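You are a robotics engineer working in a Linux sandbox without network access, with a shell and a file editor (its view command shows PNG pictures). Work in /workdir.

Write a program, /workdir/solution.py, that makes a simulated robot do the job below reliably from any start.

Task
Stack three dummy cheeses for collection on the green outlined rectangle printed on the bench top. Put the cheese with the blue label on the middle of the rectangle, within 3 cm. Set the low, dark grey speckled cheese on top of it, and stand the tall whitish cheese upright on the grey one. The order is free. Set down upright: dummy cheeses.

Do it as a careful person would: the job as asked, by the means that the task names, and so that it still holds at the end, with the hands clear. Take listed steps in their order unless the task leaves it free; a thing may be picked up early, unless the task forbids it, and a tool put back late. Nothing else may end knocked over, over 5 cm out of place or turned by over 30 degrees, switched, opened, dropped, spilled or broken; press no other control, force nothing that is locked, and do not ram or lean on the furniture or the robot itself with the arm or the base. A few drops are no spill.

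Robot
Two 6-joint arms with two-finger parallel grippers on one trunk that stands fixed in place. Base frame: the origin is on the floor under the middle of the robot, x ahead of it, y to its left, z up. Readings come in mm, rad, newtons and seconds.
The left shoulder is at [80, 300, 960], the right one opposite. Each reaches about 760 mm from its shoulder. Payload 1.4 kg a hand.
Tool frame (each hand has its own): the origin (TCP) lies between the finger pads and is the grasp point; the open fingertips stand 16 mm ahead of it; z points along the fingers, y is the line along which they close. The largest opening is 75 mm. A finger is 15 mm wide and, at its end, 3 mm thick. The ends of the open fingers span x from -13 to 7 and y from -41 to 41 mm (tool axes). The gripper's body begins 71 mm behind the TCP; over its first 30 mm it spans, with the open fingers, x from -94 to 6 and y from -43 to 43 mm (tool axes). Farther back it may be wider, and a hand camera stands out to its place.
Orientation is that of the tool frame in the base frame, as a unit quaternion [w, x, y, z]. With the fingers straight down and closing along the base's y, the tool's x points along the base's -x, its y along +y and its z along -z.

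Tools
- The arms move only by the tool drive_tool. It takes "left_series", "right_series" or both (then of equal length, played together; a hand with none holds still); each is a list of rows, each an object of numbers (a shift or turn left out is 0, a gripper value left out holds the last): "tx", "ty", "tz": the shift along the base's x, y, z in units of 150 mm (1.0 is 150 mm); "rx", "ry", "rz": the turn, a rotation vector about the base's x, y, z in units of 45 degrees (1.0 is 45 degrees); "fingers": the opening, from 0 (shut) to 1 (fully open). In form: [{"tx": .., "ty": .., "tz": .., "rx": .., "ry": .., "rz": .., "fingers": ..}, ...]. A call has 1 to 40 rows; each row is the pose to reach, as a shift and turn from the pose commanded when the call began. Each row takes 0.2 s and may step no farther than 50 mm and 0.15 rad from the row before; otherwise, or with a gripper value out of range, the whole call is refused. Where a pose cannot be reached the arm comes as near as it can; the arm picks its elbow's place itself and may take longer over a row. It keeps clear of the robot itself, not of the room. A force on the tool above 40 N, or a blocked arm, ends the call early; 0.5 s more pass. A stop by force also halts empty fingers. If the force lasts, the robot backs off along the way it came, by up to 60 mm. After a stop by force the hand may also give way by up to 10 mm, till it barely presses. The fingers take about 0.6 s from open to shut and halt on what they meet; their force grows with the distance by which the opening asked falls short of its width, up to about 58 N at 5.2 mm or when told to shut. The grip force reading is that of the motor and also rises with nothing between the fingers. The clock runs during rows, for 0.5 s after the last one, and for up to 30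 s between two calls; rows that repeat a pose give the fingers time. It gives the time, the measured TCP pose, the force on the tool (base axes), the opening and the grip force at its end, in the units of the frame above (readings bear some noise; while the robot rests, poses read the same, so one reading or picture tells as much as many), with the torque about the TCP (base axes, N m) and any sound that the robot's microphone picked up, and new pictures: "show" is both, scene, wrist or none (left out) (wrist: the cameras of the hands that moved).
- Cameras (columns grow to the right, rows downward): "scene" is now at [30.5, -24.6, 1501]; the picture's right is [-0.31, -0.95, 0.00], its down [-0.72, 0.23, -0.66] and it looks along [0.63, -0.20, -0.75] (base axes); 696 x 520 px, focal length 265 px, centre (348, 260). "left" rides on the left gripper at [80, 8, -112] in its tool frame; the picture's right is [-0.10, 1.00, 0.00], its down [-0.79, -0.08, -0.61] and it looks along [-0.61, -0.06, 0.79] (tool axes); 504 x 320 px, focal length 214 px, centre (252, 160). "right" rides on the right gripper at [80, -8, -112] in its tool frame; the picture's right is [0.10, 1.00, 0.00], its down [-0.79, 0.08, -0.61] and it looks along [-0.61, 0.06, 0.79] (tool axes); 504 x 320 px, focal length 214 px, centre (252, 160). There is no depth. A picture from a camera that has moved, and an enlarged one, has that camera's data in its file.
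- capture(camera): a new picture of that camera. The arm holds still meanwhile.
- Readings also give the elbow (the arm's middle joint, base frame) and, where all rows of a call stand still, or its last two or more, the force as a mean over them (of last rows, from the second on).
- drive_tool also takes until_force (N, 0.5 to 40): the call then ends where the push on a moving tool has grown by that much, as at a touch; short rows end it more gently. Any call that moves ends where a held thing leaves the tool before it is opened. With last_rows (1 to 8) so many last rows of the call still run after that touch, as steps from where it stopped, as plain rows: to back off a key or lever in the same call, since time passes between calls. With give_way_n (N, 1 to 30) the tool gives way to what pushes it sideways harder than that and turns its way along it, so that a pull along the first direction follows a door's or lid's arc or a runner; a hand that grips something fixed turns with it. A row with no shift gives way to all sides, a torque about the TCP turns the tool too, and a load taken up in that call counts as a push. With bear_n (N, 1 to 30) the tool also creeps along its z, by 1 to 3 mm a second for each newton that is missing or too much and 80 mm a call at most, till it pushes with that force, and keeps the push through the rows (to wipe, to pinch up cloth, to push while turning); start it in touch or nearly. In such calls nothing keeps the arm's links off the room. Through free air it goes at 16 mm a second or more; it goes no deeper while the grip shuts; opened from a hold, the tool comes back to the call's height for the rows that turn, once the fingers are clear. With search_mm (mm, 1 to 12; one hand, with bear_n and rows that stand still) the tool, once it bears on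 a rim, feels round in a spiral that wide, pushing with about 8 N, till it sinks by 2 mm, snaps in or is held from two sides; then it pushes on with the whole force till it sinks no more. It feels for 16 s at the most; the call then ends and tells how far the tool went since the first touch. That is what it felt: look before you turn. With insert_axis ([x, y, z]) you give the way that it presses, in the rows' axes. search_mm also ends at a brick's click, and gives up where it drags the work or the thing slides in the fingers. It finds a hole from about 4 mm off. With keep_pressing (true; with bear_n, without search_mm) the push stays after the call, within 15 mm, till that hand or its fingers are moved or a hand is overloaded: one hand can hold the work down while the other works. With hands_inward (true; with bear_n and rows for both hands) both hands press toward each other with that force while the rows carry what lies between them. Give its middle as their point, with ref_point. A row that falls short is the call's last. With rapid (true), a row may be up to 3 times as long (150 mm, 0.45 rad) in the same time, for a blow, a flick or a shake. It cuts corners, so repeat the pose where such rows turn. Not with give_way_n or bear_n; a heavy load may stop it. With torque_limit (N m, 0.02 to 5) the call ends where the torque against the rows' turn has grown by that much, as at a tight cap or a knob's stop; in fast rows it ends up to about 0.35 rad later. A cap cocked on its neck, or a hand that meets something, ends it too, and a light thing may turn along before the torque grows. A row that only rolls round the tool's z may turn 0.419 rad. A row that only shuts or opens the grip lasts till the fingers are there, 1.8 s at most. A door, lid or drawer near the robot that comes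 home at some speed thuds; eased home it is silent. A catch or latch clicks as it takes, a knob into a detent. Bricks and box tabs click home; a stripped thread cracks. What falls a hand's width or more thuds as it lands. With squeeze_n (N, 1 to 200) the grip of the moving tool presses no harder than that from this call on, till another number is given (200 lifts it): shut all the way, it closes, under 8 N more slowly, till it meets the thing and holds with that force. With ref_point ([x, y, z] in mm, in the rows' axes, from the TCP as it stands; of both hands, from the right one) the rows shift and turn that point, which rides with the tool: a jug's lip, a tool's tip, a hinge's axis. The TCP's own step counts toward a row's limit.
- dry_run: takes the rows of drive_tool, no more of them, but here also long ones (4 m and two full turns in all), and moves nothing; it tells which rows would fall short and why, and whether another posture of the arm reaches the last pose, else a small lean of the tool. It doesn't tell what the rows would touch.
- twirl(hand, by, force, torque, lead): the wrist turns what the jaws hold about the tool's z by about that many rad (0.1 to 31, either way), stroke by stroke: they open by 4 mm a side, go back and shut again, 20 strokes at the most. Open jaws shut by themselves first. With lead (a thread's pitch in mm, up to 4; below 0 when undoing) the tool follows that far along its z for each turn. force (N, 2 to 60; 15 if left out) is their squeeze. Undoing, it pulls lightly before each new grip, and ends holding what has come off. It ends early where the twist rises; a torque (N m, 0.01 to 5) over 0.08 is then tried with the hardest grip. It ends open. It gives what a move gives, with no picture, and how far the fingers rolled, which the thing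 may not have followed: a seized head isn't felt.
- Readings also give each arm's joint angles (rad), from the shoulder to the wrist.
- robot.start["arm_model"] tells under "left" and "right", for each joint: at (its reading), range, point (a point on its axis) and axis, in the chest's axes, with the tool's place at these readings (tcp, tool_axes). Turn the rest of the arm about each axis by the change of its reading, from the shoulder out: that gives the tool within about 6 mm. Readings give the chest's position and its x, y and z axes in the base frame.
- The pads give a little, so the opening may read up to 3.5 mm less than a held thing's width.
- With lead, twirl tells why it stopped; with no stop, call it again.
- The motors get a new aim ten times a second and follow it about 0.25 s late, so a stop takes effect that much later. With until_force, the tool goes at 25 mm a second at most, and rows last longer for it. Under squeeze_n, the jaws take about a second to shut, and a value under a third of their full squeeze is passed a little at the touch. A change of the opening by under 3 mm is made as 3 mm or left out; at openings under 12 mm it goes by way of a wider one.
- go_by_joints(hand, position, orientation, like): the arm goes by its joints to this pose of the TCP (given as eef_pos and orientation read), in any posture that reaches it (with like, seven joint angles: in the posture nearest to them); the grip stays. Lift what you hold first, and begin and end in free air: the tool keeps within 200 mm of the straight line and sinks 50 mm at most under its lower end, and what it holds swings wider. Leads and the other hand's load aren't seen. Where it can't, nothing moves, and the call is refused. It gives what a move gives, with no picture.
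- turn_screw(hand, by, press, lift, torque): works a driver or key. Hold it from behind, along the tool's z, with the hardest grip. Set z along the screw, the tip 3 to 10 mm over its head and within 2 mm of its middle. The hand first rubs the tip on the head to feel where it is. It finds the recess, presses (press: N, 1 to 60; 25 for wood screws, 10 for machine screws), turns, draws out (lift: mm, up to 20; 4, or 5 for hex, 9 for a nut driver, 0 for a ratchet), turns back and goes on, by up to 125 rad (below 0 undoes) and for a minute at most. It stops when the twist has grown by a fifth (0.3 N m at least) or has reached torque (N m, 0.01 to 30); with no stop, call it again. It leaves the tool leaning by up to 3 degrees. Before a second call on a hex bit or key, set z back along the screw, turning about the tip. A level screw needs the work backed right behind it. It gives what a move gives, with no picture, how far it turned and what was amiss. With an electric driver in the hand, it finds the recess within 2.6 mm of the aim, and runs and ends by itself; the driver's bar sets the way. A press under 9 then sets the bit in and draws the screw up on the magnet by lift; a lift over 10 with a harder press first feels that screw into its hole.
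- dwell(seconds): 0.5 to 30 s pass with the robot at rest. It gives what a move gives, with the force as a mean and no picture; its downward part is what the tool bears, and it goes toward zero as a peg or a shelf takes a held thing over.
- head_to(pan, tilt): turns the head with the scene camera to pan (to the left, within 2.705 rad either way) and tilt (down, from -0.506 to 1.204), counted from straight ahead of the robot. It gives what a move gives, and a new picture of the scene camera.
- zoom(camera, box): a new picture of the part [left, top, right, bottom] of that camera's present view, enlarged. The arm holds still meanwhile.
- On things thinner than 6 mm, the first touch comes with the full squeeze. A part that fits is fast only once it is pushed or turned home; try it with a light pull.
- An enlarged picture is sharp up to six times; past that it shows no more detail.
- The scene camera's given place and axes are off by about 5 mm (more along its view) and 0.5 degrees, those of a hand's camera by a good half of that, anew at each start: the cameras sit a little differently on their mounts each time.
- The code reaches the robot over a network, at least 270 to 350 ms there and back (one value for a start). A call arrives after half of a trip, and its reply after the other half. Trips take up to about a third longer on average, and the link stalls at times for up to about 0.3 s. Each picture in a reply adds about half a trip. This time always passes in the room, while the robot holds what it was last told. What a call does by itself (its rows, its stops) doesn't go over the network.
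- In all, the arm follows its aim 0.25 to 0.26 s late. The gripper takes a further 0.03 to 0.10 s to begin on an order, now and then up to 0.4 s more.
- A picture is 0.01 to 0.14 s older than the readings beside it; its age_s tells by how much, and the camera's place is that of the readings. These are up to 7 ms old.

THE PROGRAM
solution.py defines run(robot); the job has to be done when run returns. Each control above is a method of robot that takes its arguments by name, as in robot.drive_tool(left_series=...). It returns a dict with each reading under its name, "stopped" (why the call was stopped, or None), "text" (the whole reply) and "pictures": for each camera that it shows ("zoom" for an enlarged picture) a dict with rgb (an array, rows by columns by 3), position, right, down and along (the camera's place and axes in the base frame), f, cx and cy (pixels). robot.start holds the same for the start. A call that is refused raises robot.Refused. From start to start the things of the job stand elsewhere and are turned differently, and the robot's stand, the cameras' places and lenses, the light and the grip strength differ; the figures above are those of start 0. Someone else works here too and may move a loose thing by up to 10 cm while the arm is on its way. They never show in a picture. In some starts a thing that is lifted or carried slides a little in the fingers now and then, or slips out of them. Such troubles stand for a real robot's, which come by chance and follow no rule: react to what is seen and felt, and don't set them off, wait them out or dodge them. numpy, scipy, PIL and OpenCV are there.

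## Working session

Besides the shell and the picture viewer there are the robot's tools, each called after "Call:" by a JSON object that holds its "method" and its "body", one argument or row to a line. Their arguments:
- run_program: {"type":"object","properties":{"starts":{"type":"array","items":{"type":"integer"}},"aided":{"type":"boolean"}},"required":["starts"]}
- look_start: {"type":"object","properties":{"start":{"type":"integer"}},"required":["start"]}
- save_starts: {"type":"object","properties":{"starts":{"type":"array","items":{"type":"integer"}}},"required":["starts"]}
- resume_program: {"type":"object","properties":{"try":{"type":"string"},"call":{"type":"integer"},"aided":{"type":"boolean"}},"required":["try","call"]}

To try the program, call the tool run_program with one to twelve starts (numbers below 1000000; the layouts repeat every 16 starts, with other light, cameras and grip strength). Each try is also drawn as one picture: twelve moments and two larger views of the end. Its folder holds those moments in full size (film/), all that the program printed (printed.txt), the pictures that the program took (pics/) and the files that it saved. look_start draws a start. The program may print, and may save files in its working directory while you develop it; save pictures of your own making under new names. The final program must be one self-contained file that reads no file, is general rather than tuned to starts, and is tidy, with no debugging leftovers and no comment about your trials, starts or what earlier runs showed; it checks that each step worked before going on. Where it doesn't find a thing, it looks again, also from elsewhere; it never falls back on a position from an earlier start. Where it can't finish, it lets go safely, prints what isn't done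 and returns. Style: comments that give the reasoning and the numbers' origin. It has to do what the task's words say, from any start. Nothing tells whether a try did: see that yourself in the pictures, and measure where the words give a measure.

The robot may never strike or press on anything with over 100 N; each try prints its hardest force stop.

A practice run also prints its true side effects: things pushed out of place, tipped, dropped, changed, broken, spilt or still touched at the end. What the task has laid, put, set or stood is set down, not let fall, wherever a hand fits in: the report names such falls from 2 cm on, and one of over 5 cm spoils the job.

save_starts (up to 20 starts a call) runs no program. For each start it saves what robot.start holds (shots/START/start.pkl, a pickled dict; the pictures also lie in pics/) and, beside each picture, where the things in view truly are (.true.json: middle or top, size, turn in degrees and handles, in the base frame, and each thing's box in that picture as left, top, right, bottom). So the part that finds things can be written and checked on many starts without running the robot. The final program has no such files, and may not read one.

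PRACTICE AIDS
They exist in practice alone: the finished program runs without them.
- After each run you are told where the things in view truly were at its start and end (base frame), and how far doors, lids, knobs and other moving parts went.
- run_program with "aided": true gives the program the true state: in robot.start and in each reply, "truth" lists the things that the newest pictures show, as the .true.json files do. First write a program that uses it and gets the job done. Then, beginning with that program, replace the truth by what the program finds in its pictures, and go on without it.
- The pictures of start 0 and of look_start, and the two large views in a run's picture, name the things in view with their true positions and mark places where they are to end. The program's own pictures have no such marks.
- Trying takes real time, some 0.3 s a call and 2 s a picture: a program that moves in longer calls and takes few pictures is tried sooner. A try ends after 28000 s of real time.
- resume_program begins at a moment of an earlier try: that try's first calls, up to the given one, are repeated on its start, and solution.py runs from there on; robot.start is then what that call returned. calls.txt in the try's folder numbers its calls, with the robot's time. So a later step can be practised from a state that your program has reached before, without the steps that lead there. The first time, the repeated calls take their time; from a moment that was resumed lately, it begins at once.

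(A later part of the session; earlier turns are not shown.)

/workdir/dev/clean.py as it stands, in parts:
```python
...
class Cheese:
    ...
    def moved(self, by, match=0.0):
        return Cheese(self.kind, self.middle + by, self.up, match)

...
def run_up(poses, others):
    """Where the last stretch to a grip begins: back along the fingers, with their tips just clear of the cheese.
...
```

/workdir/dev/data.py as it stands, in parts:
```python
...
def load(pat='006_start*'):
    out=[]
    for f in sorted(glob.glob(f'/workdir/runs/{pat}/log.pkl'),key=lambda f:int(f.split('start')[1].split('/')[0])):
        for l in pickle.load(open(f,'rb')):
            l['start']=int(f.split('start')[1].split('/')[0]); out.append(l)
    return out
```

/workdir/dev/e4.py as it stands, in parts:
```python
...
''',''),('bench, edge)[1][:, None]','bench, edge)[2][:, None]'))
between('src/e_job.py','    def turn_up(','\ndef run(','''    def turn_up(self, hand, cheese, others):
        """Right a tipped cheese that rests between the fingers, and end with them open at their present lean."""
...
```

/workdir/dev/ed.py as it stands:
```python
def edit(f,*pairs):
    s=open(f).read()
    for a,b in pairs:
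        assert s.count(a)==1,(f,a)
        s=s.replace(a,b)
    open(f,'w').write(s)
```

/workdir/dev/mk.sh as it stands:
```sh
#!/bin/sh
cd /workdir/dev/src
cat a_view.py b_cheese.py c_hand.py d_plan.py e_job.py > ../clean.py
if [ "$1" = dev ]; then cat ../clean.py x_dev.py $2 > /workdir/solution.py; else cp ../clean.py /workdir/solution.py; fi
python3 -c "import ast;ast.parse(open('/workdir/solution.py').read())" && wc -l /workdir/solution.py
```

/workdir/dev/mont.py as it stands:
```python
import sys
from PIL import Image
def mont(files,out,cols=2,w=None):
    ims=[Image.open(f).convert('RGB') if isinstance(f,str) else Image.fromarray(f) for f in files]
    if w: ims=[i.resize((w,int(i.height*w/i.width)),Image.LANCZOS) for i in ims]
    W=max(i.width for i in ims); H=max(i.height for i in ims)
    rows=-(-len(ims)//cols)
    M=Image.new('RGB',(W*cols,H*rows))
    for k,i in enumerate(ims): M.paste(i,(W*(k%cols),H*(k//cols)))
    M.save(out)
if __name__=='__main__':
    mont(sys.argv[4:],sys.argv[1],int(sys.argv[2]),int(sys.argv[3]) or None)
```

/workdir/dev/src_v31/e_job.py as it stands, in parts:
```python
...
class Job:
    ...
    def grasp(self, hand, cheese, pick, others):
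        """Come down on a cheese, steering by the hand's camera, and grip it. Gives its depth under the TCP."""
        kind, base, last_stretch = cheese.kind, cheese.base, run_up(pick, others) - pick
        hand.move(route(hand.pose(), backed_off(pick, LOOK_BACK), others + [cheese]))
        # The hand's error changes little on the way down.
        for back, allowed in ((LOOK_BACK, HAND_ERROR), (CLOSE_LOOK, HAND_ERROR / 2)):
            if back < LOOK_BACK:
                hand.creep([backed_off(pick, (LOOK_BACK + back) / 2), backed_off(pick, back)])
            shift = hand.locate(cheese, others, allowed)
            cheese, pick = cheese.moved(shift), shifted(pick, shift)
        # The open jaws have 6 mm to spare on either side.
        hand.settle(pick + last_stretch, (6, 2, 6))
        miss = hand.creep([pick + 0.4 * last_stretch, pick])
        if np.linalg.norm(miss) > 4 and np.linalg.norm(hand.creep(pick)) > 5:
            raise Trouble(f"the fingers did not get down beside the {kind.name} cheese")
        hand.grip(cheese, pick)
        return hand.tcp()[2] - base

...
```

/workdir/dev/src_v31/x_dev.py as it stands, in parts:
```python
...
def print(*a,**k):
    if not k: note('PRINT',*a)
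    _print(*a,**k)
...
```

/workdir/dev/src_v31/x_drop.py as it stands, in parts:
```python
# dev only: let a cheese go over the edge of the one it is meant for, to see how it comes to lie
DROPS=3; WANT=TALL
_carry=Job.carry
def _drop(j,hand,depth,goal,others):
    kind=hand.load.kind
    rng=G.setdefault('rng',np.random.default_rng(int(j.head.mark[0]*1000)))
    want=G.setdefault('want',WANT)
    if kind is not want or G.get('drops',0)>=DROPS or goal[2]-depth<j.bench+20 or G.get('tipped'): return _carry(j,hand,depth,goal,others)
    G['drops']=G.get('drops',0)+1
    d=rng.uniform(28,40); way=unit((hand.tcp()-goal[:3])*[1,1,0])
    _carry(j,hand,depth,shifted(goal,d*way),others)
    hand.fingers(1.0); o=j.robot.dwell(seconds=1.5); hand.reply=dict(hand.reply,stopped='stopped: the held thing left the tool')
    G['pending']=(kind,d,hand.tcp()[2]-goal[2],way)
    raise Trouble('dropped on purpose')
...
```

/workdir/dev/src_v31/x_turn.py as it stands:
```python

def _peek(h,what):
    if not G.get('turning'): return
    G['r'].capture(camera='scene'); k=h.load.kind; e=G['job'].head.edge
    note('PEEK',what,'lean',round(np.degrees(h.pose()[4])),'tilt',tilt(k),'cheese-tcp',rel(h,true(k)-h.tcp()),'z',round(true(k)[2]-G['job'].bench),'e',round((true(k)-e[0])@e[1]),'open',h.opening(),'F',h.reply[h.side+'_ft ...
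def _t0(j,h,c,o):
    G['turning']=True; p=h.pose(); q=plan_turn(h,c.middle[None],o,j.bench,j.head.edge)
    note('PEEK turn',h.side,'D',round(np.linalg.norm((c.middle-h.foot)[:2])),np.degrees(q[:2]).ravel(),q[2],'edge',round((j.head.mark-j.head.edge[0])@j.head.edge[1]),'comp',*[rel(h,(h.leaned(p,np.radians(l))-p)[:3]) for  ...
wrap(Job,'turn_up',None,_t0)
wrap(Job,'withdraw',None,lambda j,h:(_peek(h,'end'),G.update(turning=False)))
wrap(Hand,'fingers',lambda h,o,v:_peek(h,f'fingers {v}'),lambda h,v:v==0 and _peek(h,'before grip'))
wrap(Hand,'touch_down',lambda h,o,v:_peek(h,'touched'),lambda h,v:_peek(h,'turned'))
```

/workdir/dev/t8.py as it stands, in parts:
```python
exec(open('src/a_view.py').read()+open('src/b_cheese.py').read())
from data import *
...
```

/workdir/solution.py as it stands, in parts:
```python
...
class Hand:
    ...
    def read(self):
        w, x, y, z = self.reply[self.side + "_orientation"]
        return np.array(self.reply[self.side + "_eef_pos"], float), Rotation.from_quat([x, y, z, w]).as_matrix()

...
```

Call:
{"method": "run_program", "body": {
  "starts": [111,126,128,129,130,131,132,133,134,135]
}}

```text
start 111: the program ran to its end; ended at 257 s after 146 calls; force stops 0; side effects: none; picture: runs/032_start111/film.png
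truly, at the start (base frame, mm): blue-labelled dummy cheese middle [544.0, -27.0, 948.0], turned -6.0 degrees; green pick-up mark top [615.0, -115.0, 930.0], turned -90.0 degrees; ash grey dummy cheese middle [533.0, 60.0, 947.0], turned -90.0 degrees; tall white dummy cheese middle [588.0, 140.0, 959.0], turned -90.0 degrees; top right drawer middle [679.0, 55.0, 798.0], slid to 0.0 (shut 0.0, open 380.0); second right drawer middle [679.0, 55.0, 649.0], slid to 0.0 (shut 0.0, open 380.0)
truly, at the end (base frame, mm): blue-labelled dummy cheese middle [615.0, -113.0, 948.0], turned -8.0 degrees; green pick-up mark top [615.0, -115.0, 930.0], turned -90.0 degrees; ash grey dummy cheese middle [619.0, -113.0, 983.0], turned -108.0 degrees; tall white dummy cheese middle [618.0, -113.0, 1029.0], turned -114.0 degrees; round dummy cheese middle [848.0, 185.0, 954.0], turned -90.0 degrees; pass tray middle [838.0, 140.0, 955.0], turned -90.0 degrees; top right drawer middle [679.0, 55.0, 798.0], slid to 0.0 (shut 0.0, open 380.0)
truly, parts that move: top right drawer slides from 0 (shut) to 380 (open) mm: 0 at the start, 0 to 0 on the way, 0 at the end; second right drawer slides from 0 (shut) to 380 (open) mm: 0 at the start, 0 to 0 on the way, 0 at the end
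Looking again, because the blue-labelled cheese is not where it was.

start 126: the program ran to its end; ended at 204 s after 121 calls; force stops 0; side effects: none; picture: runs/032_start126/film.png
truly, at the start (base frame, mm): blue-labelled dummy cheese middle [538.0, -76.0, 948.0], turned -159.0 degrees; green pick-up mark top [424.0, -163.0, 930.0], turned -135.0 degrees; ash grey dummy cheese middle [472.0, 4.0, 947.0], turned 63.0 degrees; tall white dummy cheese middle [594.0, 28.0, 959.0], turned -135.0 degrees; reject tray middle [601.0, -318.0, 955.0], turned -135.0 degrees; undersized dummy cheese middle [629.0, -290.0, 947.0], turned -135.0 degrees; top right drawer middle [590.0, -88.0, 798.0], slid to 0.0 (shut 0.0, open 380.0)
truly, at the end (base frame, mm): blue-labelled dummy cheese middle [425.0, -161.0, 948.0], turned -163.0 degrees; green pick-up mark top [424.0, -163.0, 930.0], turned -135.0 degrees; ash grey dummy cheese middle [427.0, -160.0, 983.0], turned 47.0 degrees; tall white dummy cheese middle [427.0, -161.0, 1029.0], turned -146.0 degrees; reject tray middle [601.0, -318.0, 955.0], turned -135.0 degrees; undersized dummy cheese middle [629.0, -290.0, 947.0], turned -135.0 degrees; pass tray middle [771.0, -149.0, 955.0], turned -135.0 degrees; top right drawer middle [590.0, -88.0, 798.0], slid to 0.0 (shut 0.0, open 380.0); round dummy cheese middle [810.0, -124.0, 954.0], turned -135.0 degrees; emergency stop middle [772.0, -567.0, 1023.0], slid to 0.0 (shut 0.0, open 7.0); suction cup middle [877.0, -297.0, 949.0], turned -135.0 degrees; scan button middle [826.0, -522.0, 1000.0], slid to -0.0 (shut 0.0, open 4.0)
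truly, parts that move: top right drawer slides from 0 (shut) to 380 (open) mm: 0 at the start, 0 to 0 on the way, 0 at the end; emergency stop slides from 0 (shut) to 7 (open) mm: 0 at the start, 0 to 0 on the way, 0 at the end; scan button slides from 0 (shut) to 4 (open) mm: -0 at the start, -0 to -0 on the way, -0 at the end; second right drawer slides from 0 (shut) to 380 (open) mm: 0 at the start, 0 to 0 on the way, 0 at the end
Looking again, because a move was stopped in row 5 (right hand): the held thing left the tool.

start 128: the program ran to its end; ended at 259 s after 143 calls; force stops 0; side effects: none; picture: runs/032_start128/film.png
truly, at the start (base frame, mm): blue-labelled dummy cheese middle [538.0, 8.0, 948.0], turned -4.0 degrees; green pick-up mark top [515.0, -115.0, 930.0], turned -90.0 degrees; ash grey dummy cheese middle [443.0, 36.0, 947.0], turned -85.0 degrees; tall white dummy cheese middle [500.0, 140.0, 959.0], turned -90.0 degrees; top right drawer middle [579.0, 55.0, 798.0], slid to 0.0 (shut 0.0, open 380.0); reject tray middle [750.0, -100.0, 955.0], turned -90.0 degrees; undersized dummy cheese middle [750.0, -60.0, 947.0], turned -90.0 degrees; second right drawer middle [579.0, 55.0, 649.0], slid to 0.0 (shut 0.0, open 380.0)
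truly, at the end (base frame, mm): blue-labelled dummy cheese middle [515.0, -116.0, 948.0], turned -11.0 degrees; green pick-up mark top [515.0, -115.0, 930.0], turned -90.0 degrees; ash grey dummy cheese middle [516.0, -115.0, 983.0], turned -97.0 degrees; tall white dummy cheese middle [517.0, -115.0, 1029.0], turned -113.0 degrees; round dummy cheese middle [760.0, 185.0, 954.0], turned -90.0 degrees; pass tray middle [750.0, 140.0, 955.0], turned -90.0 degrees; reject tray middle [750.0, -100.0, 955.0], turned -90.0 degrees; undersized dummy cheese middle [750.0, -60.0, 947.0], turned -90.0 degrees; top right drawer middle [579.0, 55.0, 798.0], slid to 0.0 (shut 0.0, open 380.0); flat orange dummy cheese middle [850.0, 300.0, 944.0], turned -90.0 degrees; wire rack middle [785.0, 520.0, 936.0], turned -89.0 degrees
truly, parts that move: top right drawer slides from 0 (shut) to 380 (open) mm: 0 at the start, 0 to 0 on the way, 0 at the end; second right drawer slides from 0 (shut) to 380 (open) mm: 0 at the start, 0 to 0 on the way, 0 at the end
Looking again, because a move was stopped in row 5 (right hand): the held thing left the tool.
Looking again, because the grey cheese is not where it was.

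start 129: the program ran to its end; ended at 223 s after 133 calls; force stops 0; side effects: none; picture: runs/032_start129/film.png
truly, at the start (base frame, mm): blue-labelled dummy cheese middle [575.0, -26.0, 948.0], turned -42.0 degrees; green pick-up mark top [615.0, -115.0, 930.0], turned -90.0 degrees; ash grey dummy cheese middle [545.0, 60.0, 947.0], turned -90.0 degrees; tall white dummy cheese middle [579.0, 165.0, 959.0], turned -109.0 degrees; top right drawer middle [679.0, 55.0, 798.0], slid to 0.0 (shut 0.0, open 380.0); second right drawer middle [679.0, 55.0, 649.0], slid to 0.0 (shut 0.0, open 380.0)
truly, at the end (base frame, mm): blue-labelled dummy cheese middle [618.0, -110.0, 948.0], turned -52.0 degrees; green pick-up mark top [615.0, -115.0, 930.0], turned -90.0 degrees; ash grey dummy cheese middle [619.0, -110.0, 983.0], turned -108.0 degrees; tall white dummy cheese middle [616.0, -110.0, 1029.0], turned -139.0 degrees; round dummy cheese middle [860.0, 185.0, 954.0], turned -90.0 degrees; top right drawer middle [679.0, 55.0, 798.0], slid to 0.0 (shut 0.0, open 380.0); pass tray middle [850.0, 140.0, 955.0], turned -90.0 degrees
truly, parts that move: top right drawer slides from 0 (shut) to 380 (open) mm: 0 at the start, 0 to 0 on the way, 0 at the end; second right drawer slides from 0 (shut) to 380 (open) mm: 0 at the start, 0 to 0 on the way, 0 at the end

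start 130: the program ran to its end; ended at 260 s after 143 calls; force stops 0; side effects: none; picture: runs/032_start130/film.png
truly, at the start (base frame, mm): blue-labelled dummy cheese middle [598.0, -17.0, 948.0], turned -167.0 degrees; green pick-up mark top [565.0, -165.0, 930.0], turned -90.0 degrees; ash grey dummy cheese middle [483.0, 4.0, 947.0], turned -45.0 degrees; tall white dummy cheese middle [537.0, 108.0, 959.0], turned -57.0 degrees; top right drawer middle [629.0, 5.0, 798.0], slid to 0.0 (shut 0.0, open 380.0)
truly, at the end (base frame, mm): blue-labelled dummy cheese middle [565.0, -164.0, 948.0], turned -180.0 degrees; green pick-up mark top [565.0, -165.0, 930.0], turned -90.0 degrees; ash grey dummy cheese middle [565.0, -165.0, 983.0], turned -65.0 degrees; tall white dummy cheese middle [563.0, -166.0, 1029.0], turned -86.0 degrees; reject tray middle [800.0, -150.0, 955.0], turned -90.0 degrees; round dummy cheese middle [810.0, 135.0, 954.0], turned -90.0 degrees; undersized dummy cheese middle [800.0, -110.0, 947.0], turned -90.0 degrees; pass tray middle [800.0, 90.0, 955.0], turned -90.0 degrees; wire rack middle [835.0, 470.0, 936.0], turned -89.0 degrees
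truly, parts that move: top right drawer slides from 0 (shut) to 380 (open) mm: 0 at the start, 0 to 0 on the way, 0 at the end; second right drawer slides from 0 (shut) to 380 (open) mm: 0 at the start, 0 to 0 on the way, 0 at the end
Looking again, because a move was stopped in row 5 (right hand): the held thing left the tool.
Looking again, because a move was stopped in row 6 (right hand): the held thing left the tool.

start 131: the program ran to its end; ended at 228 s after 125 calls; force stops 0; side effects: none; picture: runs/032_start131/film.png
truly, at the start (base frame, mm): blue-labelled dummy cheese middle [577.0, -30.0, 948.0], turned -161.0 degrees; green pick-up mark top [565.0, -165.0, 930.0], turned -90.0 degrees; ash grey dummy cheese middle [484.0, -20.0, 947.0], turned 163.0 degrees; tall white dummy cheese middle [534.0, 106.0, 959.0], turned -69.0 degrees; top right drawer middle [629.0, 5.0, 798.0], slid to 0.0 (shut 0.0, open 380.0)
truly, at the end (base frame, mm): blue-labelled dummy cheese middle [561.0, -169.0, 948.0], turned -174.0 degrees; green pick-up mark top [565.0, -165.0, 930.0], turned -90.0 degrees; ash grey dummy cheese middle [562.0, -168.0, 983.0], turned 138.0 degrees; tall white dummy cheese middle [563.0, -167.0, 1029.0], turned -89.0 degrees; reject tray middle [800.0, -150.0, 955.0], turned -90.0 degrees; undersized dummy cheese middle [800.0, -110.0, 947.0], turned -90.0 degrees; round dummy cheese middle [810.0, 135.0, 954.0], turned -90.0 degrees; pass tray middle [800.0, 90.0, 955.0], turned -90.0 degrees; wire rack middle [835.0, 470.0, 936.0], turned -89.0 degrees; top right drawer middle [629.0, 5.0, 798.0], slid to 0.0 (shut 0.0, open 380.0)
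truly, parts that move: top right drawer slides from 0 (shut) to 380 (open) mm: 0 at the start, 0 to 0 on the way, 0 at the end; second right drawer slides from 0 (shut) to 380 (open) mm: 0 at the start, 0 to 0 on the way, 0 at the end
Looking again, because a move was stopped in row 6 (right hand): the held thing left the tool.

start 132: the program ran to its end; ended at 216 s after 124 calls; force stops 0; side effects: none; picture: runs/032_start132/film.png
truly, at the start (base frame, mm): blue-labelled dummy cheese middle [579.0, 113.0, 948.0], turned 90.0 degrees; green pick-up mark top [565.0, -65.0, 930.0], turned -90.0 degrees; ash grey dummy cheese middle [495.0, 110.0, 947.0], turned -90.0 degrees; tall white dummy cheese middle [528.0, 223.0, 959.0], turned -161.0 degrees; top right drawer middle [629.0, 105.0, 798.0], slid to 0.0 (shut 0.0, open 380.0); second right drawer middle [629.0, 105.0, 649.0], slid to 0.0 (shut 0.0, open 380.0)
truly, at the end (base frame, mm): blue-labelled dummy cheese middle [565.0, -68.0, 948.0], turned 83.0 degrees; green pick-up mark top [565.0, -65.0, 930.0], turned -90.0 degrees; ash grey dummy cheese middle [566.0, -69.0, 983.0], turned -108.0 degrees; tall white dummy cheese middle [564.0, -68.0, 1029.0], turned 173.0 degrees; round dummy cheese middle [810.0, 235.0, 954.0], turned -90.0 degrees; pass tray middle [800.0, 190.0, 955.0], turned -90.0 degrees; top right drawer middle [629.0, 105.0, 798.0], slid to 0.0 (shut 0.0, open 380.0); reject tray middle [800.0, -50.0, 955.0], turned -90.0 degrees
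truly, parts that move: top right drawer slides from 0 (shut) to 380 (open) mm: 0 at the start, 0 to 0 on the way, 0 at the end; second right drawer slides from 0 (shut) to 380 (open) mm: 0 at the start, 0 to 0 on the way, 0 at the end; cell lamp switch turns from 0 (shut) to 90 (open) degrees: 90 at the start, 90 to 90 on the way, 90 at the end
Looking again, because the blue-labelled cheese is not where it was.

start 133: the program ran to its end; ended at 220 s after 119 calls; force stops 0; side effects: none; picture: runs/032_start133/film.png
truly, at the start (base frame, mm): blue-labelled dummy cheese middle [600.0, 69.0, 948.0], turned -90.0 degrees; green pick-up mark top [565.0, -65.0, 930.0], turned -90.0 degrees; ash grey dummy cheese middle [479.0, 78.0, 947.0], turned -75.0 degrees; tall white dummy cheese middle [550.0, 190.0, 959.0], turned -90.0 degrees; top right drawer middle [629.0, 105.0, 798.0], slid to 0.0 (shut 0.0, open 380.0); second right drawer middle [629.0, 105.0, 649.0], slid to 0.0 (shut 0.0, open 380.0)
truly, at the end (base frame, mm): blue-labelled dummy cheese middle [564.0, -63.0, 948.0], turned -83.0 degrees; green pick-up mark top [565.0, -65.0, 930.0], turned -90.0 degrees; ash grey dummy cheese middle [564.0, -63.0, 983.0], turned -31.0 degrees; tall white dummy cheese middle [566.0, -66.0, 1029.0], turned -115.0 degrees; round dummy cheese middle [810.0, 235.0, 954.0], turned -90.0 degrees; pass tray middle [800.0, 190.0, 955.0], turned -90.0 degrees; top right drawer middle [629.0, 105.0, 798.0], slid to 0.0 (shut 0.0, open 380.0)
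truly, parts that move: top right drawer slides from 0 (shut) to 380 (open) mm: 0 at the start, 0 to 0 on the way, 0 at the end; second right drawer slides from 0 (shut) to 380 (open) mm: 0 at the start, 0 to 0 on the way, 0 at the end
Looking again, because the grey cheese is not where it was.

start 134: the program ran to its end; ended at 173 s after 109 calls; force stops 0; side effects: none; picture: runs/032_start134/film.png
truly, at the start (base frame, mm): blue-labelled dummy cheese middle [511.0, -110.0, 948.0], turned 13.0 degrees; green pick-up mark top [565.0, -165.0, 930.0], turned -90.0 degrees; ash grey dummy cheese middle [532.0, 0.0, 947.0], turned -18.0 degrees; tall white dummy cheese middle [550.0, 90.0, 959.0], turned -90.0 degrees; top right drawer middle [629.0, 5.0, 798.0], slid to 0.0 (shut 0.0, open 380.0)
truly, at the end (base frame, mm): blue-labelled dummy cheese middle [565.0, -160.0, 948.0], turned 5.0 degrees; green pick-up mark top [565.0, -165.0, 930.0], turned -90.0 degrees; ash grey dummy cheese middle [564.0, -162.0, 983.0], turned -35.0 degrees; tall white dummy cheese middle [560.0, -163.0, 1029.0], turned -114.0 degrees; reject tray middle [800.0, -150.0, 955.0], turned -90.0 degrees; undersized dummy cheese middle [800.0, -110.0, 947.0], turned -90.0 degrees; round dummy cheese middle [810.0, 135.0, 954.0], turned -90.0 degrees; pass tray middle [800.0, 90.0, 955.0], turned -90.0 degrees; wire rack middle [835.0, 470.0, 936.0], turned -89.0 degrees; top right drawer middle [629.0, 5.0, 798.0], slid to 0.0 (shut 0.0, open 380.0)
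truly, parts that move: top right drawer slides from 0 (shut) to 380 (open) mm: 0 at the start, 0 to 0 on the way, 0 at the end; second right drawer slides from 0 (shut) to 380 (open) mm: 0 at the start, 0 to 0 on the way, 0 at the end

start 135: the program ran to its end; ended at 235 s after 131 calls; force stops 0; side effects: none; picture: runs/032_start135/film.png
truly, at the start (base frame, mm): blue-labelled dummy cheese middle [621.0, 34.0, 948.0], turned 35.0 degrees; green pick-up mark top [615.0, -115.0, 930.0], turned -90.0 degrees; ash grey dummy cheese middle [531.0, 32.0, 947.0], turned -171.0 degrees; tall white dummy cheese middle [594.0, 161.0, 959.0], turned 71.0 degrees; top right drawer middle [679.0, 55.0, 798.0], slid to 0.0 (shut 0.0, open 380.0); second right drawer middle [679.0, 55.0, 649.0], slid to 0.0 (shut 0.0, open 380.0)
truly, at the end (base frame, mm): blue-labelled dummy cheese middle [617.0, -112.0, 948.0], turned 26.0 degrees; green pick-up mark top [615.0, -115.0, 930.0], turned -90.0 degrees; ash grey dummy cheese middle [617.0, -112.0, 983.0], turned 173.0 degrees; tall white dummy cheese middle [620.0, -113.0, 1029.0], turned 46.0 degrees; round dummy cheese middle [860.0, 185.0, 954.0], turned -90.0 degrees; pass tray middle [850.0, 140.0, 955.0], turned -90.0 degrees; top right drawer middle [679.0, 55.0, 798.0], slid to 0.0 (shut 0.0, open 380.0)
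truly, parts that move: top right drawer slides from 0 (shut) to 380 (open) mm: 0 at the start, 0 to 0 on the way, 0 at the end; second right drawer slides from 0 (shut) to 380 (open) mm: 0 at the start, 0 to 0 on the way, 0 at the end
```

```bash
cd /workdir/runs; for d in 032*; do echo -n "$d: "; grep -h "MOVE\|PRINT" $d/notes.txt | awk '{printf "%s ", ($2=="MOVE"? substr($3,1,1) substr($4,1,1) : "!")}'; grep -h "SURVEY" $d/notes.txt | grep -o "q0\.[0-9]*" | sort | head -2 | tr '\n' ' ';  grep -h " sight" $d/notes.txt | grep -o "q0\.[0-9]*" | sort | head -3 | tr '\n' ' '; grep -c "out of reach" $d/notes.txt; done; cd ../dev; python3 -m pyflakes clean.py 2>&1 | head; sed -n 1,8p clean.py
```

```text
032_start111: br ! br gr tl tr q0.45 q0.46 q0.28 q0.33 q0.44 0
032_start126: br ! br gr tr q0.39 q0.40 q0.40 q0.41 q0.42 0
032_start128: br ! br gr ! gr tr q0.42 q0.44 q0.16 q0.34 q0.38 0
032_start129: br gr tl tr q0.47 q0.50 q0.33 q0.48 q0.52 0
032_start130: br ! br gr tr ! tr q0.45 q0.48 q0.36 q0.44 q0.47 0
032_start131: br gr ! gr tr q0.43 q0.45 q0.32 q0.41 q0.47 0
032_start132: bl ! bl gr tl q0.45 q0.46 q0.15 q0.39 q0.49 0
032_start133: bl gr ! gr tl q0.48 q0.48 q0.12 q0.30 q0.44 0
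032_start134: br gr tr q0.47 q0.49 q0.42 q0.47 q0.47 0
032_start135: br gr tl tr q0.50 q0.52 q0.41 q0.46 q0.48 0
python3.13: No module named pyflakes
"""Stack the blue-labelled, the grey and the tall dummy cheese on the green rectangle.

The head camera finds the rectangle and the cheeses. The arms' readings are off by some degrees,
so each hand is first calibrated on the rectangle and then steers the last stretch by its own camera.
After every move the head looks again, and the next move follows from what it sees; that also
deals with a cheese that has slipped or that someone has moved. Lengths are in mm, angles in rad.
"""
import collections
```

View /workdir/runs/032_start130/film.png

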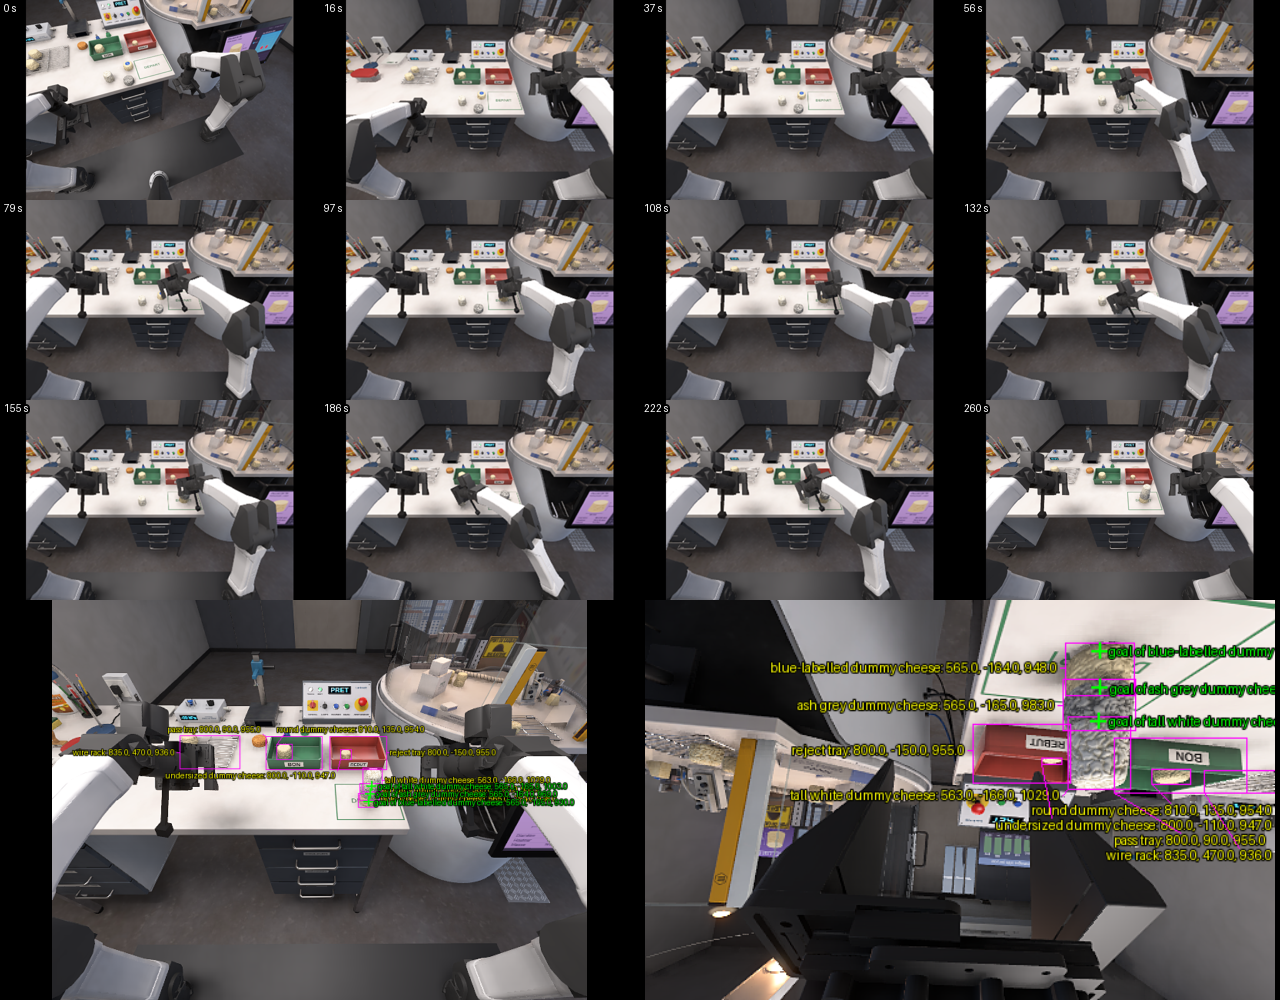

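```bash
cd /workdir/dev; cat > e5.py <<'E'
from ed import edit
edit('src/a_view.py',
("""deals with a cheese that has slipped or that someone has moved. Lengths are in mm, angles in rad.
""","""deals with a cheese that has slipped or that someone has moved. One that has tumbled over is
stood up again near the bench's front edge, a quarter turn at a time. Lengths are in mm, angles in rad.
"""))
edit('src/e_job.py',
("        kind, base, last_stretch = cheese.kind, cheese.base, run_up(pick, others) - pick\n","        base, last_stretch = cheese.base, run_up(pick, others) - pick\n"),
("did not get down beside the {kind.name}","did not get down beside the {cheese.kind.name}"))
E
python3 e5.py; sed 's/WANT=TALL/WANT=GREY/; s/rng.uniform(28,40)/rng.uniform(40,50)/' src/x_drop.py > src/x_drop2.py; ./mk.sh dev "x_drop2.py x_turn.py"; grep -h "DROP grey" ../runs/02[5-8]*/printed.txt | sort -k3 | cut -c11- | awk '{print $1,$2,$3,$8}' | tr '\n' ';'
```

```text
1504 /workdir/solution.py
d=28 gap=25 along=125 180,;d=29 gap=21 along=151 180,;d=29 gap=23 along=136 180,;d=31 gap=36 along=123 180,;d=32 gap=32 along=130 180,;d=33 gap=18 along=128 180,;d=33 gap=22 along=116 180,;d=33 gap=30 along=131 180,;d=33 gap=35 along=123 180,;d=33 gap=36 along=132 180,;d=34 gap=19 along=110 180,;d=34 gap=24 along=117 180,;d=34 gap=24 along=124 180,;d=34 gap=25 along=129 180,;d=34 gap=31 along=115 180,;d=36 gap=21 along=127 180,;d=36 gap=34 along=130 180,;d=38 gap=29 along=119 180,;d=40 gap=20 along=132 180,;d=48 gap=27 along=77 0,;d=49 gap=19 along=72 0,;d=51 gap=34 along=77 0,;
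```

Call:
{"method": "run_program", "body": {
  "starts": [224,226,228,235],
  "aided": true
}}

```text
start 224: the program ran to its end; ended at 379 s after 227 calls; force stops 0; side effects: none; picture: runs/033_start224/film.png
truly, at the start (base frame, mm): blue-labelled dummy cheese middle [538.0, 8.0, 948.0], turned -4.0 degrees; green pick-up mark top [515.0, -115.0, 930.0], turned -90.0 degrees; ash grey dummy cheese middle [443.0, 36.0, 947.0], turned -85.0 degrees; tall white dummy cheese middle [500.0, 140.0, 959.0], turned -90.0 degrees; top right drawer middle [579.0, 55.0, 798.0], slid to 0.0 (shut 0.0, open 380.0); reject tray middle [750.0, -100.0, 955.0], turned -90.0 degrees; undersized dummy cheese middle [750.0, -60.0, 947.0], turned -90.0 degrees; second right drawer middle [579.0, 55.0, 649.0], slid to 0.0 (shut 0.0, open 380.0)
truly, at the end (base frame, mm): blue-labelled dummy cheese middle [515.0, -117.0, 948.0], turned -14.0 degrees; green pick-up mark top [515.0, -115.0, 930.0], turned -90.0 degrees; ash grey dummy cheese middle [514.0, -118.0, 983.0], turned -42.0 degrees; tall white dummy cheese middle [512.0, -118.0, 1029.0], turned -113.0 degrees; round dummy cheese middle [760.0, 185.0, 954.0], turned -90.0 degrees; pass tray middle [750.0, 140.0, 955.0], turned -90.0 degrees; reject tray middle [750.0, -100.0, 955.0], turned -90.0 degrees; undersized dummy cheese middle [750.0, -60.0, 947.0], turned -90.0 degrees; top right drawer middle [579.0, 55.0, 798.0], slid to 0.0 (shut 0.0, open 380.0); flat orange dummy cheese middle [850.0, 300.0, 944.0], turned -90.0 degrees; wire rack middle [785.0, 520.0, 936.0], turned -89.0 degrees
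truly, parts that move: top right drawer slides from 0 (shut) to 380 (open) mm: 0 at the start, 0 to 0 on the way, 0 at the end; second right drawer slides from 0 (shut) to 380 (open) mm: 0 at the start, 0 to 0 on the way, 0 at the end
Looking again, because dropped on purpose.
DROP grey d=45 gap=24 along=133 aside=-9 z=17 tilts [0, 180, 0]

start 226: the program ran to its end; ended at 202 s after 109 calls; force stops 0; side effects: grey cheese tipped; picture: runs/033_start226/film.png
truly, at the start (base frame, mm): blue-labelled dummy cheese middle [598.0, -17.0, 948.0], turned -167.0 degrees; green pick-up mark top [565.0, -165.0, 930.0], turned -90.0 degrees; ash grey dummy cheese middle [483.0, 4.0, 947.0], turned -45.0 degrees; tall white dummy cheese middle [537.0, 108.0, 959.0], turned -57.0 degrees; top right drawer middle [629.0, 5.0, 798.0], slid to 0.0 (shut 0.0, open 380.0)
truly, at the end (base frame, mm): blue-labelled dummy cheese middle [566.0, -165.0, 948.0], turned -179.0 degrees; green pick-up mark top [565.0, -165.0, 930.0], turned -90.0 degrees; ash grey dummy cheese middle [540.0, -123.0, 962.0], turned -21.0 degrees; tall white dummy cheese middle [537.0, 108.0, 959.0], turned -57.0 degrees
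truly, parts that move: top right drawer slides from 0 (shut) to 380 (open) mm: 0 at the start, 0 to 0 on the way, 0 at the end; second right drawer slides from 0 (shut) to 380 (open) mm: 0 at the start, 0 to 0 on the way, 0 at the end
Looking again, because the grey cheese is not where it was.
Looking again, because dropped on purpose.
DROP grey d=44 gap=23 along=49 aside=1 z=32 tilts [0, 47, 0]
Not done, because the three cheeses could not all be found on the bench. Not seen in place: the blue-labelled, the grey, the tall cheese.

start 228: the program ran to its end; ended at 420 s after 251 calls; force stops 0; side effects: none; picture: runs/033_start228/film.png
truly, at the start (base frame, mm): blue-labelled dummy cheese middle [579.0, 113.0, 948.0], turned 90.0 degrees; green pick-up mark top [565.0, -65.0, 930.0], turned -90.0 degrees; ash grey dummy cheese middle [495.0, 110.0, 947.0], turned -90.0 degrees; tall white dummy cheese middle [528.0, 223.0, 959.0], turned -161.0 degrees; top right drawer middle [629.0, 105.0, 798.0], slid to 0.0 (shut 0.0, open 380.0); second right drawer middle [629.0, 105.0, 649.0], slid to 0.0 (shut 0.0, open 380.0)
truly, at the end (base frame, mm): blue-labelled dummy cheese middle [567.0, -71.0, 948.0], turned 75.0 degrees; green pick-up mark top [565.0, -65.0, 930.0], turned -90.0 degrees; ash grey dummy cheese middle [567.0, -72.0, 983.0], turned -17.0 degrees; tall white dummy cheese middle [564.0, -72.0, 1029.0], turned 173.0 degrees; round dummy cheese middle [810.0, 235.0, 954.0], turned -90.0 degrees; pass tray middle [800.0, 190.0, 955.0], turned -90.0 degrees; top right drawer middle [629.0, 105.0, 798.0], slid to 0.0 (shut 0.0, open 380.0); reject tray middle [800.0, -50.0, 955.0], turned -90.0 degrees
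truly, parts that move: top right drawer slides from 0 (shut) to 380 (open) mm: 0 at the start, 0 to 0 on the way, 0 at the end; second right drawer slides from 0 (shut) to 380 (open) mm: 0 at the start, 0 to 0 on the way, 0 at the end
Looking again, because dropped on purpose.
DROP grey d=46 gap=23 along=72 aside=1 z=17 tilts [0, 0, 0]
Looking again, because dropped on purpose.
DROP grey d=45 gap=36 along=90 aside=1 z=17 tilts [0, 180, 0]

start 235: the program ran to its end; ended at 475 s after 275 calls; force stops 0; side effects: none; picture: runs/033_start235/film.png
truly, at the start (base frame, mm): blue-labelled dummy cheese middle [580.0, 40.0, 948.0], turned -90.0 degrees; green pick-up mark top [565.0, -115.0, 930.0], turned -90.0 degrees; ash grey dummy cheese middle [487.0, 35.0, 947.0], turned 119.0 degrees; tall white dummy cheese middle [530.0, 161.0, 959.0], turned 116.0 degrees; top right drawer middle [629.0, 55.0, 798.0], slid to 0.0 (shut 0.0, open 380.0)
truly, at the end (base frame, mm): blue-labelled dummy cheese middle [556.0, -116.0, 948.0], turned -82.0 degrees; green pick-up mark top [565.0, -115.0, 930.0], turned -90.0 degrees; ash grey dummy cheese middle [553.0, -117.0, 983.0], turned 128.0 degrees; tall white dummy cheese middle [551.0, -118.0, 1029.0], turned 92.0 degrees; round dummy cheese middle [810.0, 185.0, 954.0], turned -90.0 degrees; pass tray middle [800.0, 140.0, 955.0], turned -90.0 degrees; top right drawer middle [629.0, 55.0, 798.0], slid to 0.0 (shut 0.0, open 380.0); reject tray middle [800.0, -100.0, 955.0], turned -90.0 degrees; undersized dummy cheese middle [800.0, -60.0, 947.0], turned -90.0 degrees
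truly, parts that move: top right drawer slides from 0 (shut) to 380 (open) mm: 0 at the start, 0 to 0 on the way, 0 at the end; second right drawer slides from 0 (shut) to 380 (open) mm: 0 at the start, 0 to 0 on the way, 0 at the end
Looking again, because the blue-labelled cheese is not where it was.
Looking again, because the blue-labelled cheese is not where it was.
Looking again, because dropped on purpose.
DROP grey d=41 gap=19 along=136 aside=16 z=17 tilts [0, 180, 0]
```

```bash
cd /workdir/dev; python3 - <<'E'
import pickle,numpy as np
from mont import mont
L=[l for l in pickle.load(open('/workdir/runs/033_start226/log.pkl','rb')) if l['tag']=='head' and (l['tilt']['grey'] or 0)>15]
print([(l['n'],round(l['view']['f'])) for l in L])
mont([l['view']['rgb'] for l in L][:2],'/workdir/pics/a.png',2,500)
E
```

```text
[(81, 780), (82, 1964), (83, 1971), (84, 1964), (88, 1971), (89, 780), (90, 1971), (91, 1964), (92, 1964), (93, 1964), (95, 1610), (96, 780), (97, 1971), (98, 1971), (99, 1964), (100, 1964), (102, 1938), (103, 780), (104, 1964), (106, 1964), (107, 780), (108, 1964), (109, 1971)]
```

View /workdir/pics/a.png

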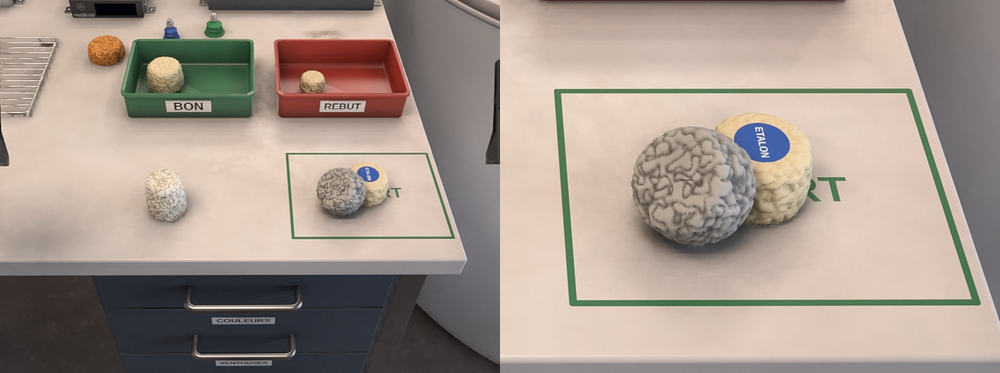

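```bash
cd /workdir/dev; ./mk.sh; python3 - <<'E'
import ast,re,collections
src=open('/workdir/solution.py').read(); t=ast.parse(src)
names=collections.Counter(re.findall(r'[A-Za-z_]\w*',src))
for n in ast.walk(t):
    if isinstance(n,(ast.FunctionDef,ast.ClassDef)) and names[n.name]<2: print('unused def',n.name)
    if isinstance(n,ast.FunctionDef):
        st={x.id for x in ast.walk(n) if isinstance(x,ast.Name) and isinstance(x.ctx,ast.Store)}|{a.arg for a in n.args.args}
        ld={x.id for x in ast.walk(n) if isinstance(x,ast.Name) and isinstance(x.ctx,ast.Load)}
        if st-ld-{'_','self'}: print(n.name,st-ld)
for n in t.body:
    if isinstance(n,ast.Assign):
        for x in ast.walk(n.targets[0]):
            if isinstance(x,ast.Name) and names[x.id]<2: print('unused',x.id)
print(max(map(len,src.split('\n'))))
E
grep -n -i "trial\|start [0-9]\|practice\|earlier run\|open(\|pickle\|debug" /workdir/solution.py; grep -n -B1 -A1 "^# ----" /workdir/solution.py | head -5; python3 - <<'E'
import re
s=open('/workdir/solution.py').read()
print([s[:m.start()].count('\n') for m in re.finditer('\n\n\n\n',s)], [s[:m.start()].count('\n') for m in re.finditer('[^\n]\n\n# -----',s)])
E
sed -n '/def find_edge/,/^# ---/p;/def turn_up/,$p' /workdir/solution.py
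```

```text
1408 /workdir/solution.py
unused def run
119
21-
22:# ---------------------------------------------------------------- pictures
23-
--
108-
[197] [521]
    def find_edge(self):
        """Find the bench's front edge, which runs along the rectangle's long side."""
        along, inward, _ = self.mark_axes.T
        inward = inward * np.sign(inward @ self.mark)
        points = self.mark - (MARK_HALF[1] + np.arange(8, 220))[:, None] * inward
        # The slab is 30 mm thick. Its front may be as bright as its top, but under it 60 % of the light is gone.
        lines = points[:, None] + np.arange(-100, 101, 5)[:, None] * along - 30 * UP
        view = self.look(lines.reshape(-1, 3))
        light = np.median(sample(view.rgb.mean(-1), view.pixel(lines)), axis=1)
        self.edge = points[2 + np.argmax(np.r_[light[3:] < 0.52 * light[:-3], True])], inward

    def cheeses(self, feet, fallen):
        """The three cheeses by kind, or None: each wrinkled patch on the bench, within reach, gets a close look."""
        patches = wrinkled_patches(self.overview(), self.mark + 0.7 * OUTLINE @ self.mark_axes.T)
        patches = [patch[(patch - self.edge[0]) @ self.edge[1] > 0] for patch in patches]
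        # The arms reach 700 mm from their feet, and the bench behind a cheese lies up to 40 mm farther.
        patches = [patch[np.linalg.norm((patch[:, None] - feet)[..., :2], axis=-1).min(1) < 740] for patch in patches]
        piles, found = [], None
        for patch in sorted(filter(len, patches), key=lambda patch: np.linalg.norm(patch.mean(0) - self.mark))[:8]:
            # The cheeses lie between the bench and the camera, so their own size is margin enough.
            view = self.look(around(patch, 45))
            piles += piles_in(view, patch, fallen)
            found = choose_piles(piles, view.at)
            if found and all(cheese.match > SURE_MATCH for cheese in found.values()):
                break
        return found


# --------------------------------------------------------------------- job
    def turn_up(self, hand, cheese, others):
        """Right a tipped cheese that rests between the fingers, and end with them open at their present lean."""
        (least,), (most,), (cost,) = plan_turn(hand, cheese.middle[None], others, self.bench, self.head.edge)
        azimuth, lean = hand.aimed_pose()[3:]
        if np.isinf(cost) or abs(azimuth - hand.bearing(cheese.middle)) > 0.1:
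            return  # this is only a halt on its way to where it can be turned
        most = min(most, least + np.radians(85))
        try:
            while cheese.tipped:
                # Leaning farther turns a top from down to ahead, and from ahead to up; leaning less, from back to up.
                leans = (least, most) if cheese.up @ heading(azimuth) > -0.5 else (most, least)
                # 29 mm up at least, which keeps steep fingers' tips 12 mm off the bench.
                pivot = np.r_[cheese.middle[:2], self.bench + max(cheese.height / 2 + 3, 29), azimuth, lean]
                shift = self.quarter_turn(hand, cheese, pivot, *leans, others)
                cheese = Cheese(cheese.kind, cheese.middle + shift, UP if cheese.lying else heading(azimuth))
                cheese = cheese.moved((self.bench - cheese.base) * UP)
        finally:
            hand.fingers(1.0)
            hand.move(hand.leaned(shifted(hand.aimed_pose(), 5 * UP), lean))

    def quarter_turn(self, hand, cheese, pivot, first, last, others):
        """Grip a cheese at one lean about a pose and set it down at another. Gives how far off it was found."""
        hand.fingers(1.0)
        hand.creep(np.linspace(hand.aimed_pose(), hand.leaned(pivot, first), 4)[1:])
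        # At the greater lean the camera is under the bench's edge and sees nothing.
        shift = hand.locate(cheese, others, HAND_ERROR) if first < last else np.zeros(3)
        pivot = shifted(pivot, shift)
        hand.settle(hand.leaned(pivot, first), (4, 2, 4))
        hand.grip(cheese.moved(shift), pivot)
        # Half way round, the cheese's edge is lowest: half a diagonal under its middle.
        pivot[2] += np.hypot(cheese.kind.radius, cheese.kind.height / 2) - cheese.height / 2
        hand.trim = np.zeros(3)
        hand.rise(hand.leaned(pivot, (3 * first + last) / 4))
        hand.move(hand.leaned(pivot, last))
        # Leaning so far, the hand is up to 15 mm off in height, so only a lasting touch is to count.
        hand.touch_down(self.bench)
        return shift


def run(robot):
    job = Job(robot)
    try:
        job.do()
    except (Trouble, robot.Refused) as trouble:
        print(f"Not done, because {trouble}. Not seen in place: the "
              + ", the ".join(kind.name for kind in job.misplaced()) + " cheese.")
```

```bash
cd /workdir/dev; python3 - <<'E'
for i,f in enumerate('a_view b_cheese c_hand d_plan e_job'.split()):
    p=f'src/{f}.py'; s=open(p).read().strip('\n'); open(p,'w').write(('\n\n' if i else '')+s+'\n')
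E
./mk.sh; rm -rf src_v34; cp -r src src_v34; md5sum /workdir/solution.py
```

```text
1408 /workdir/solution.py
973d9ebf39ef996791ebaa76ffd343d0  /workdir/solution.py
```

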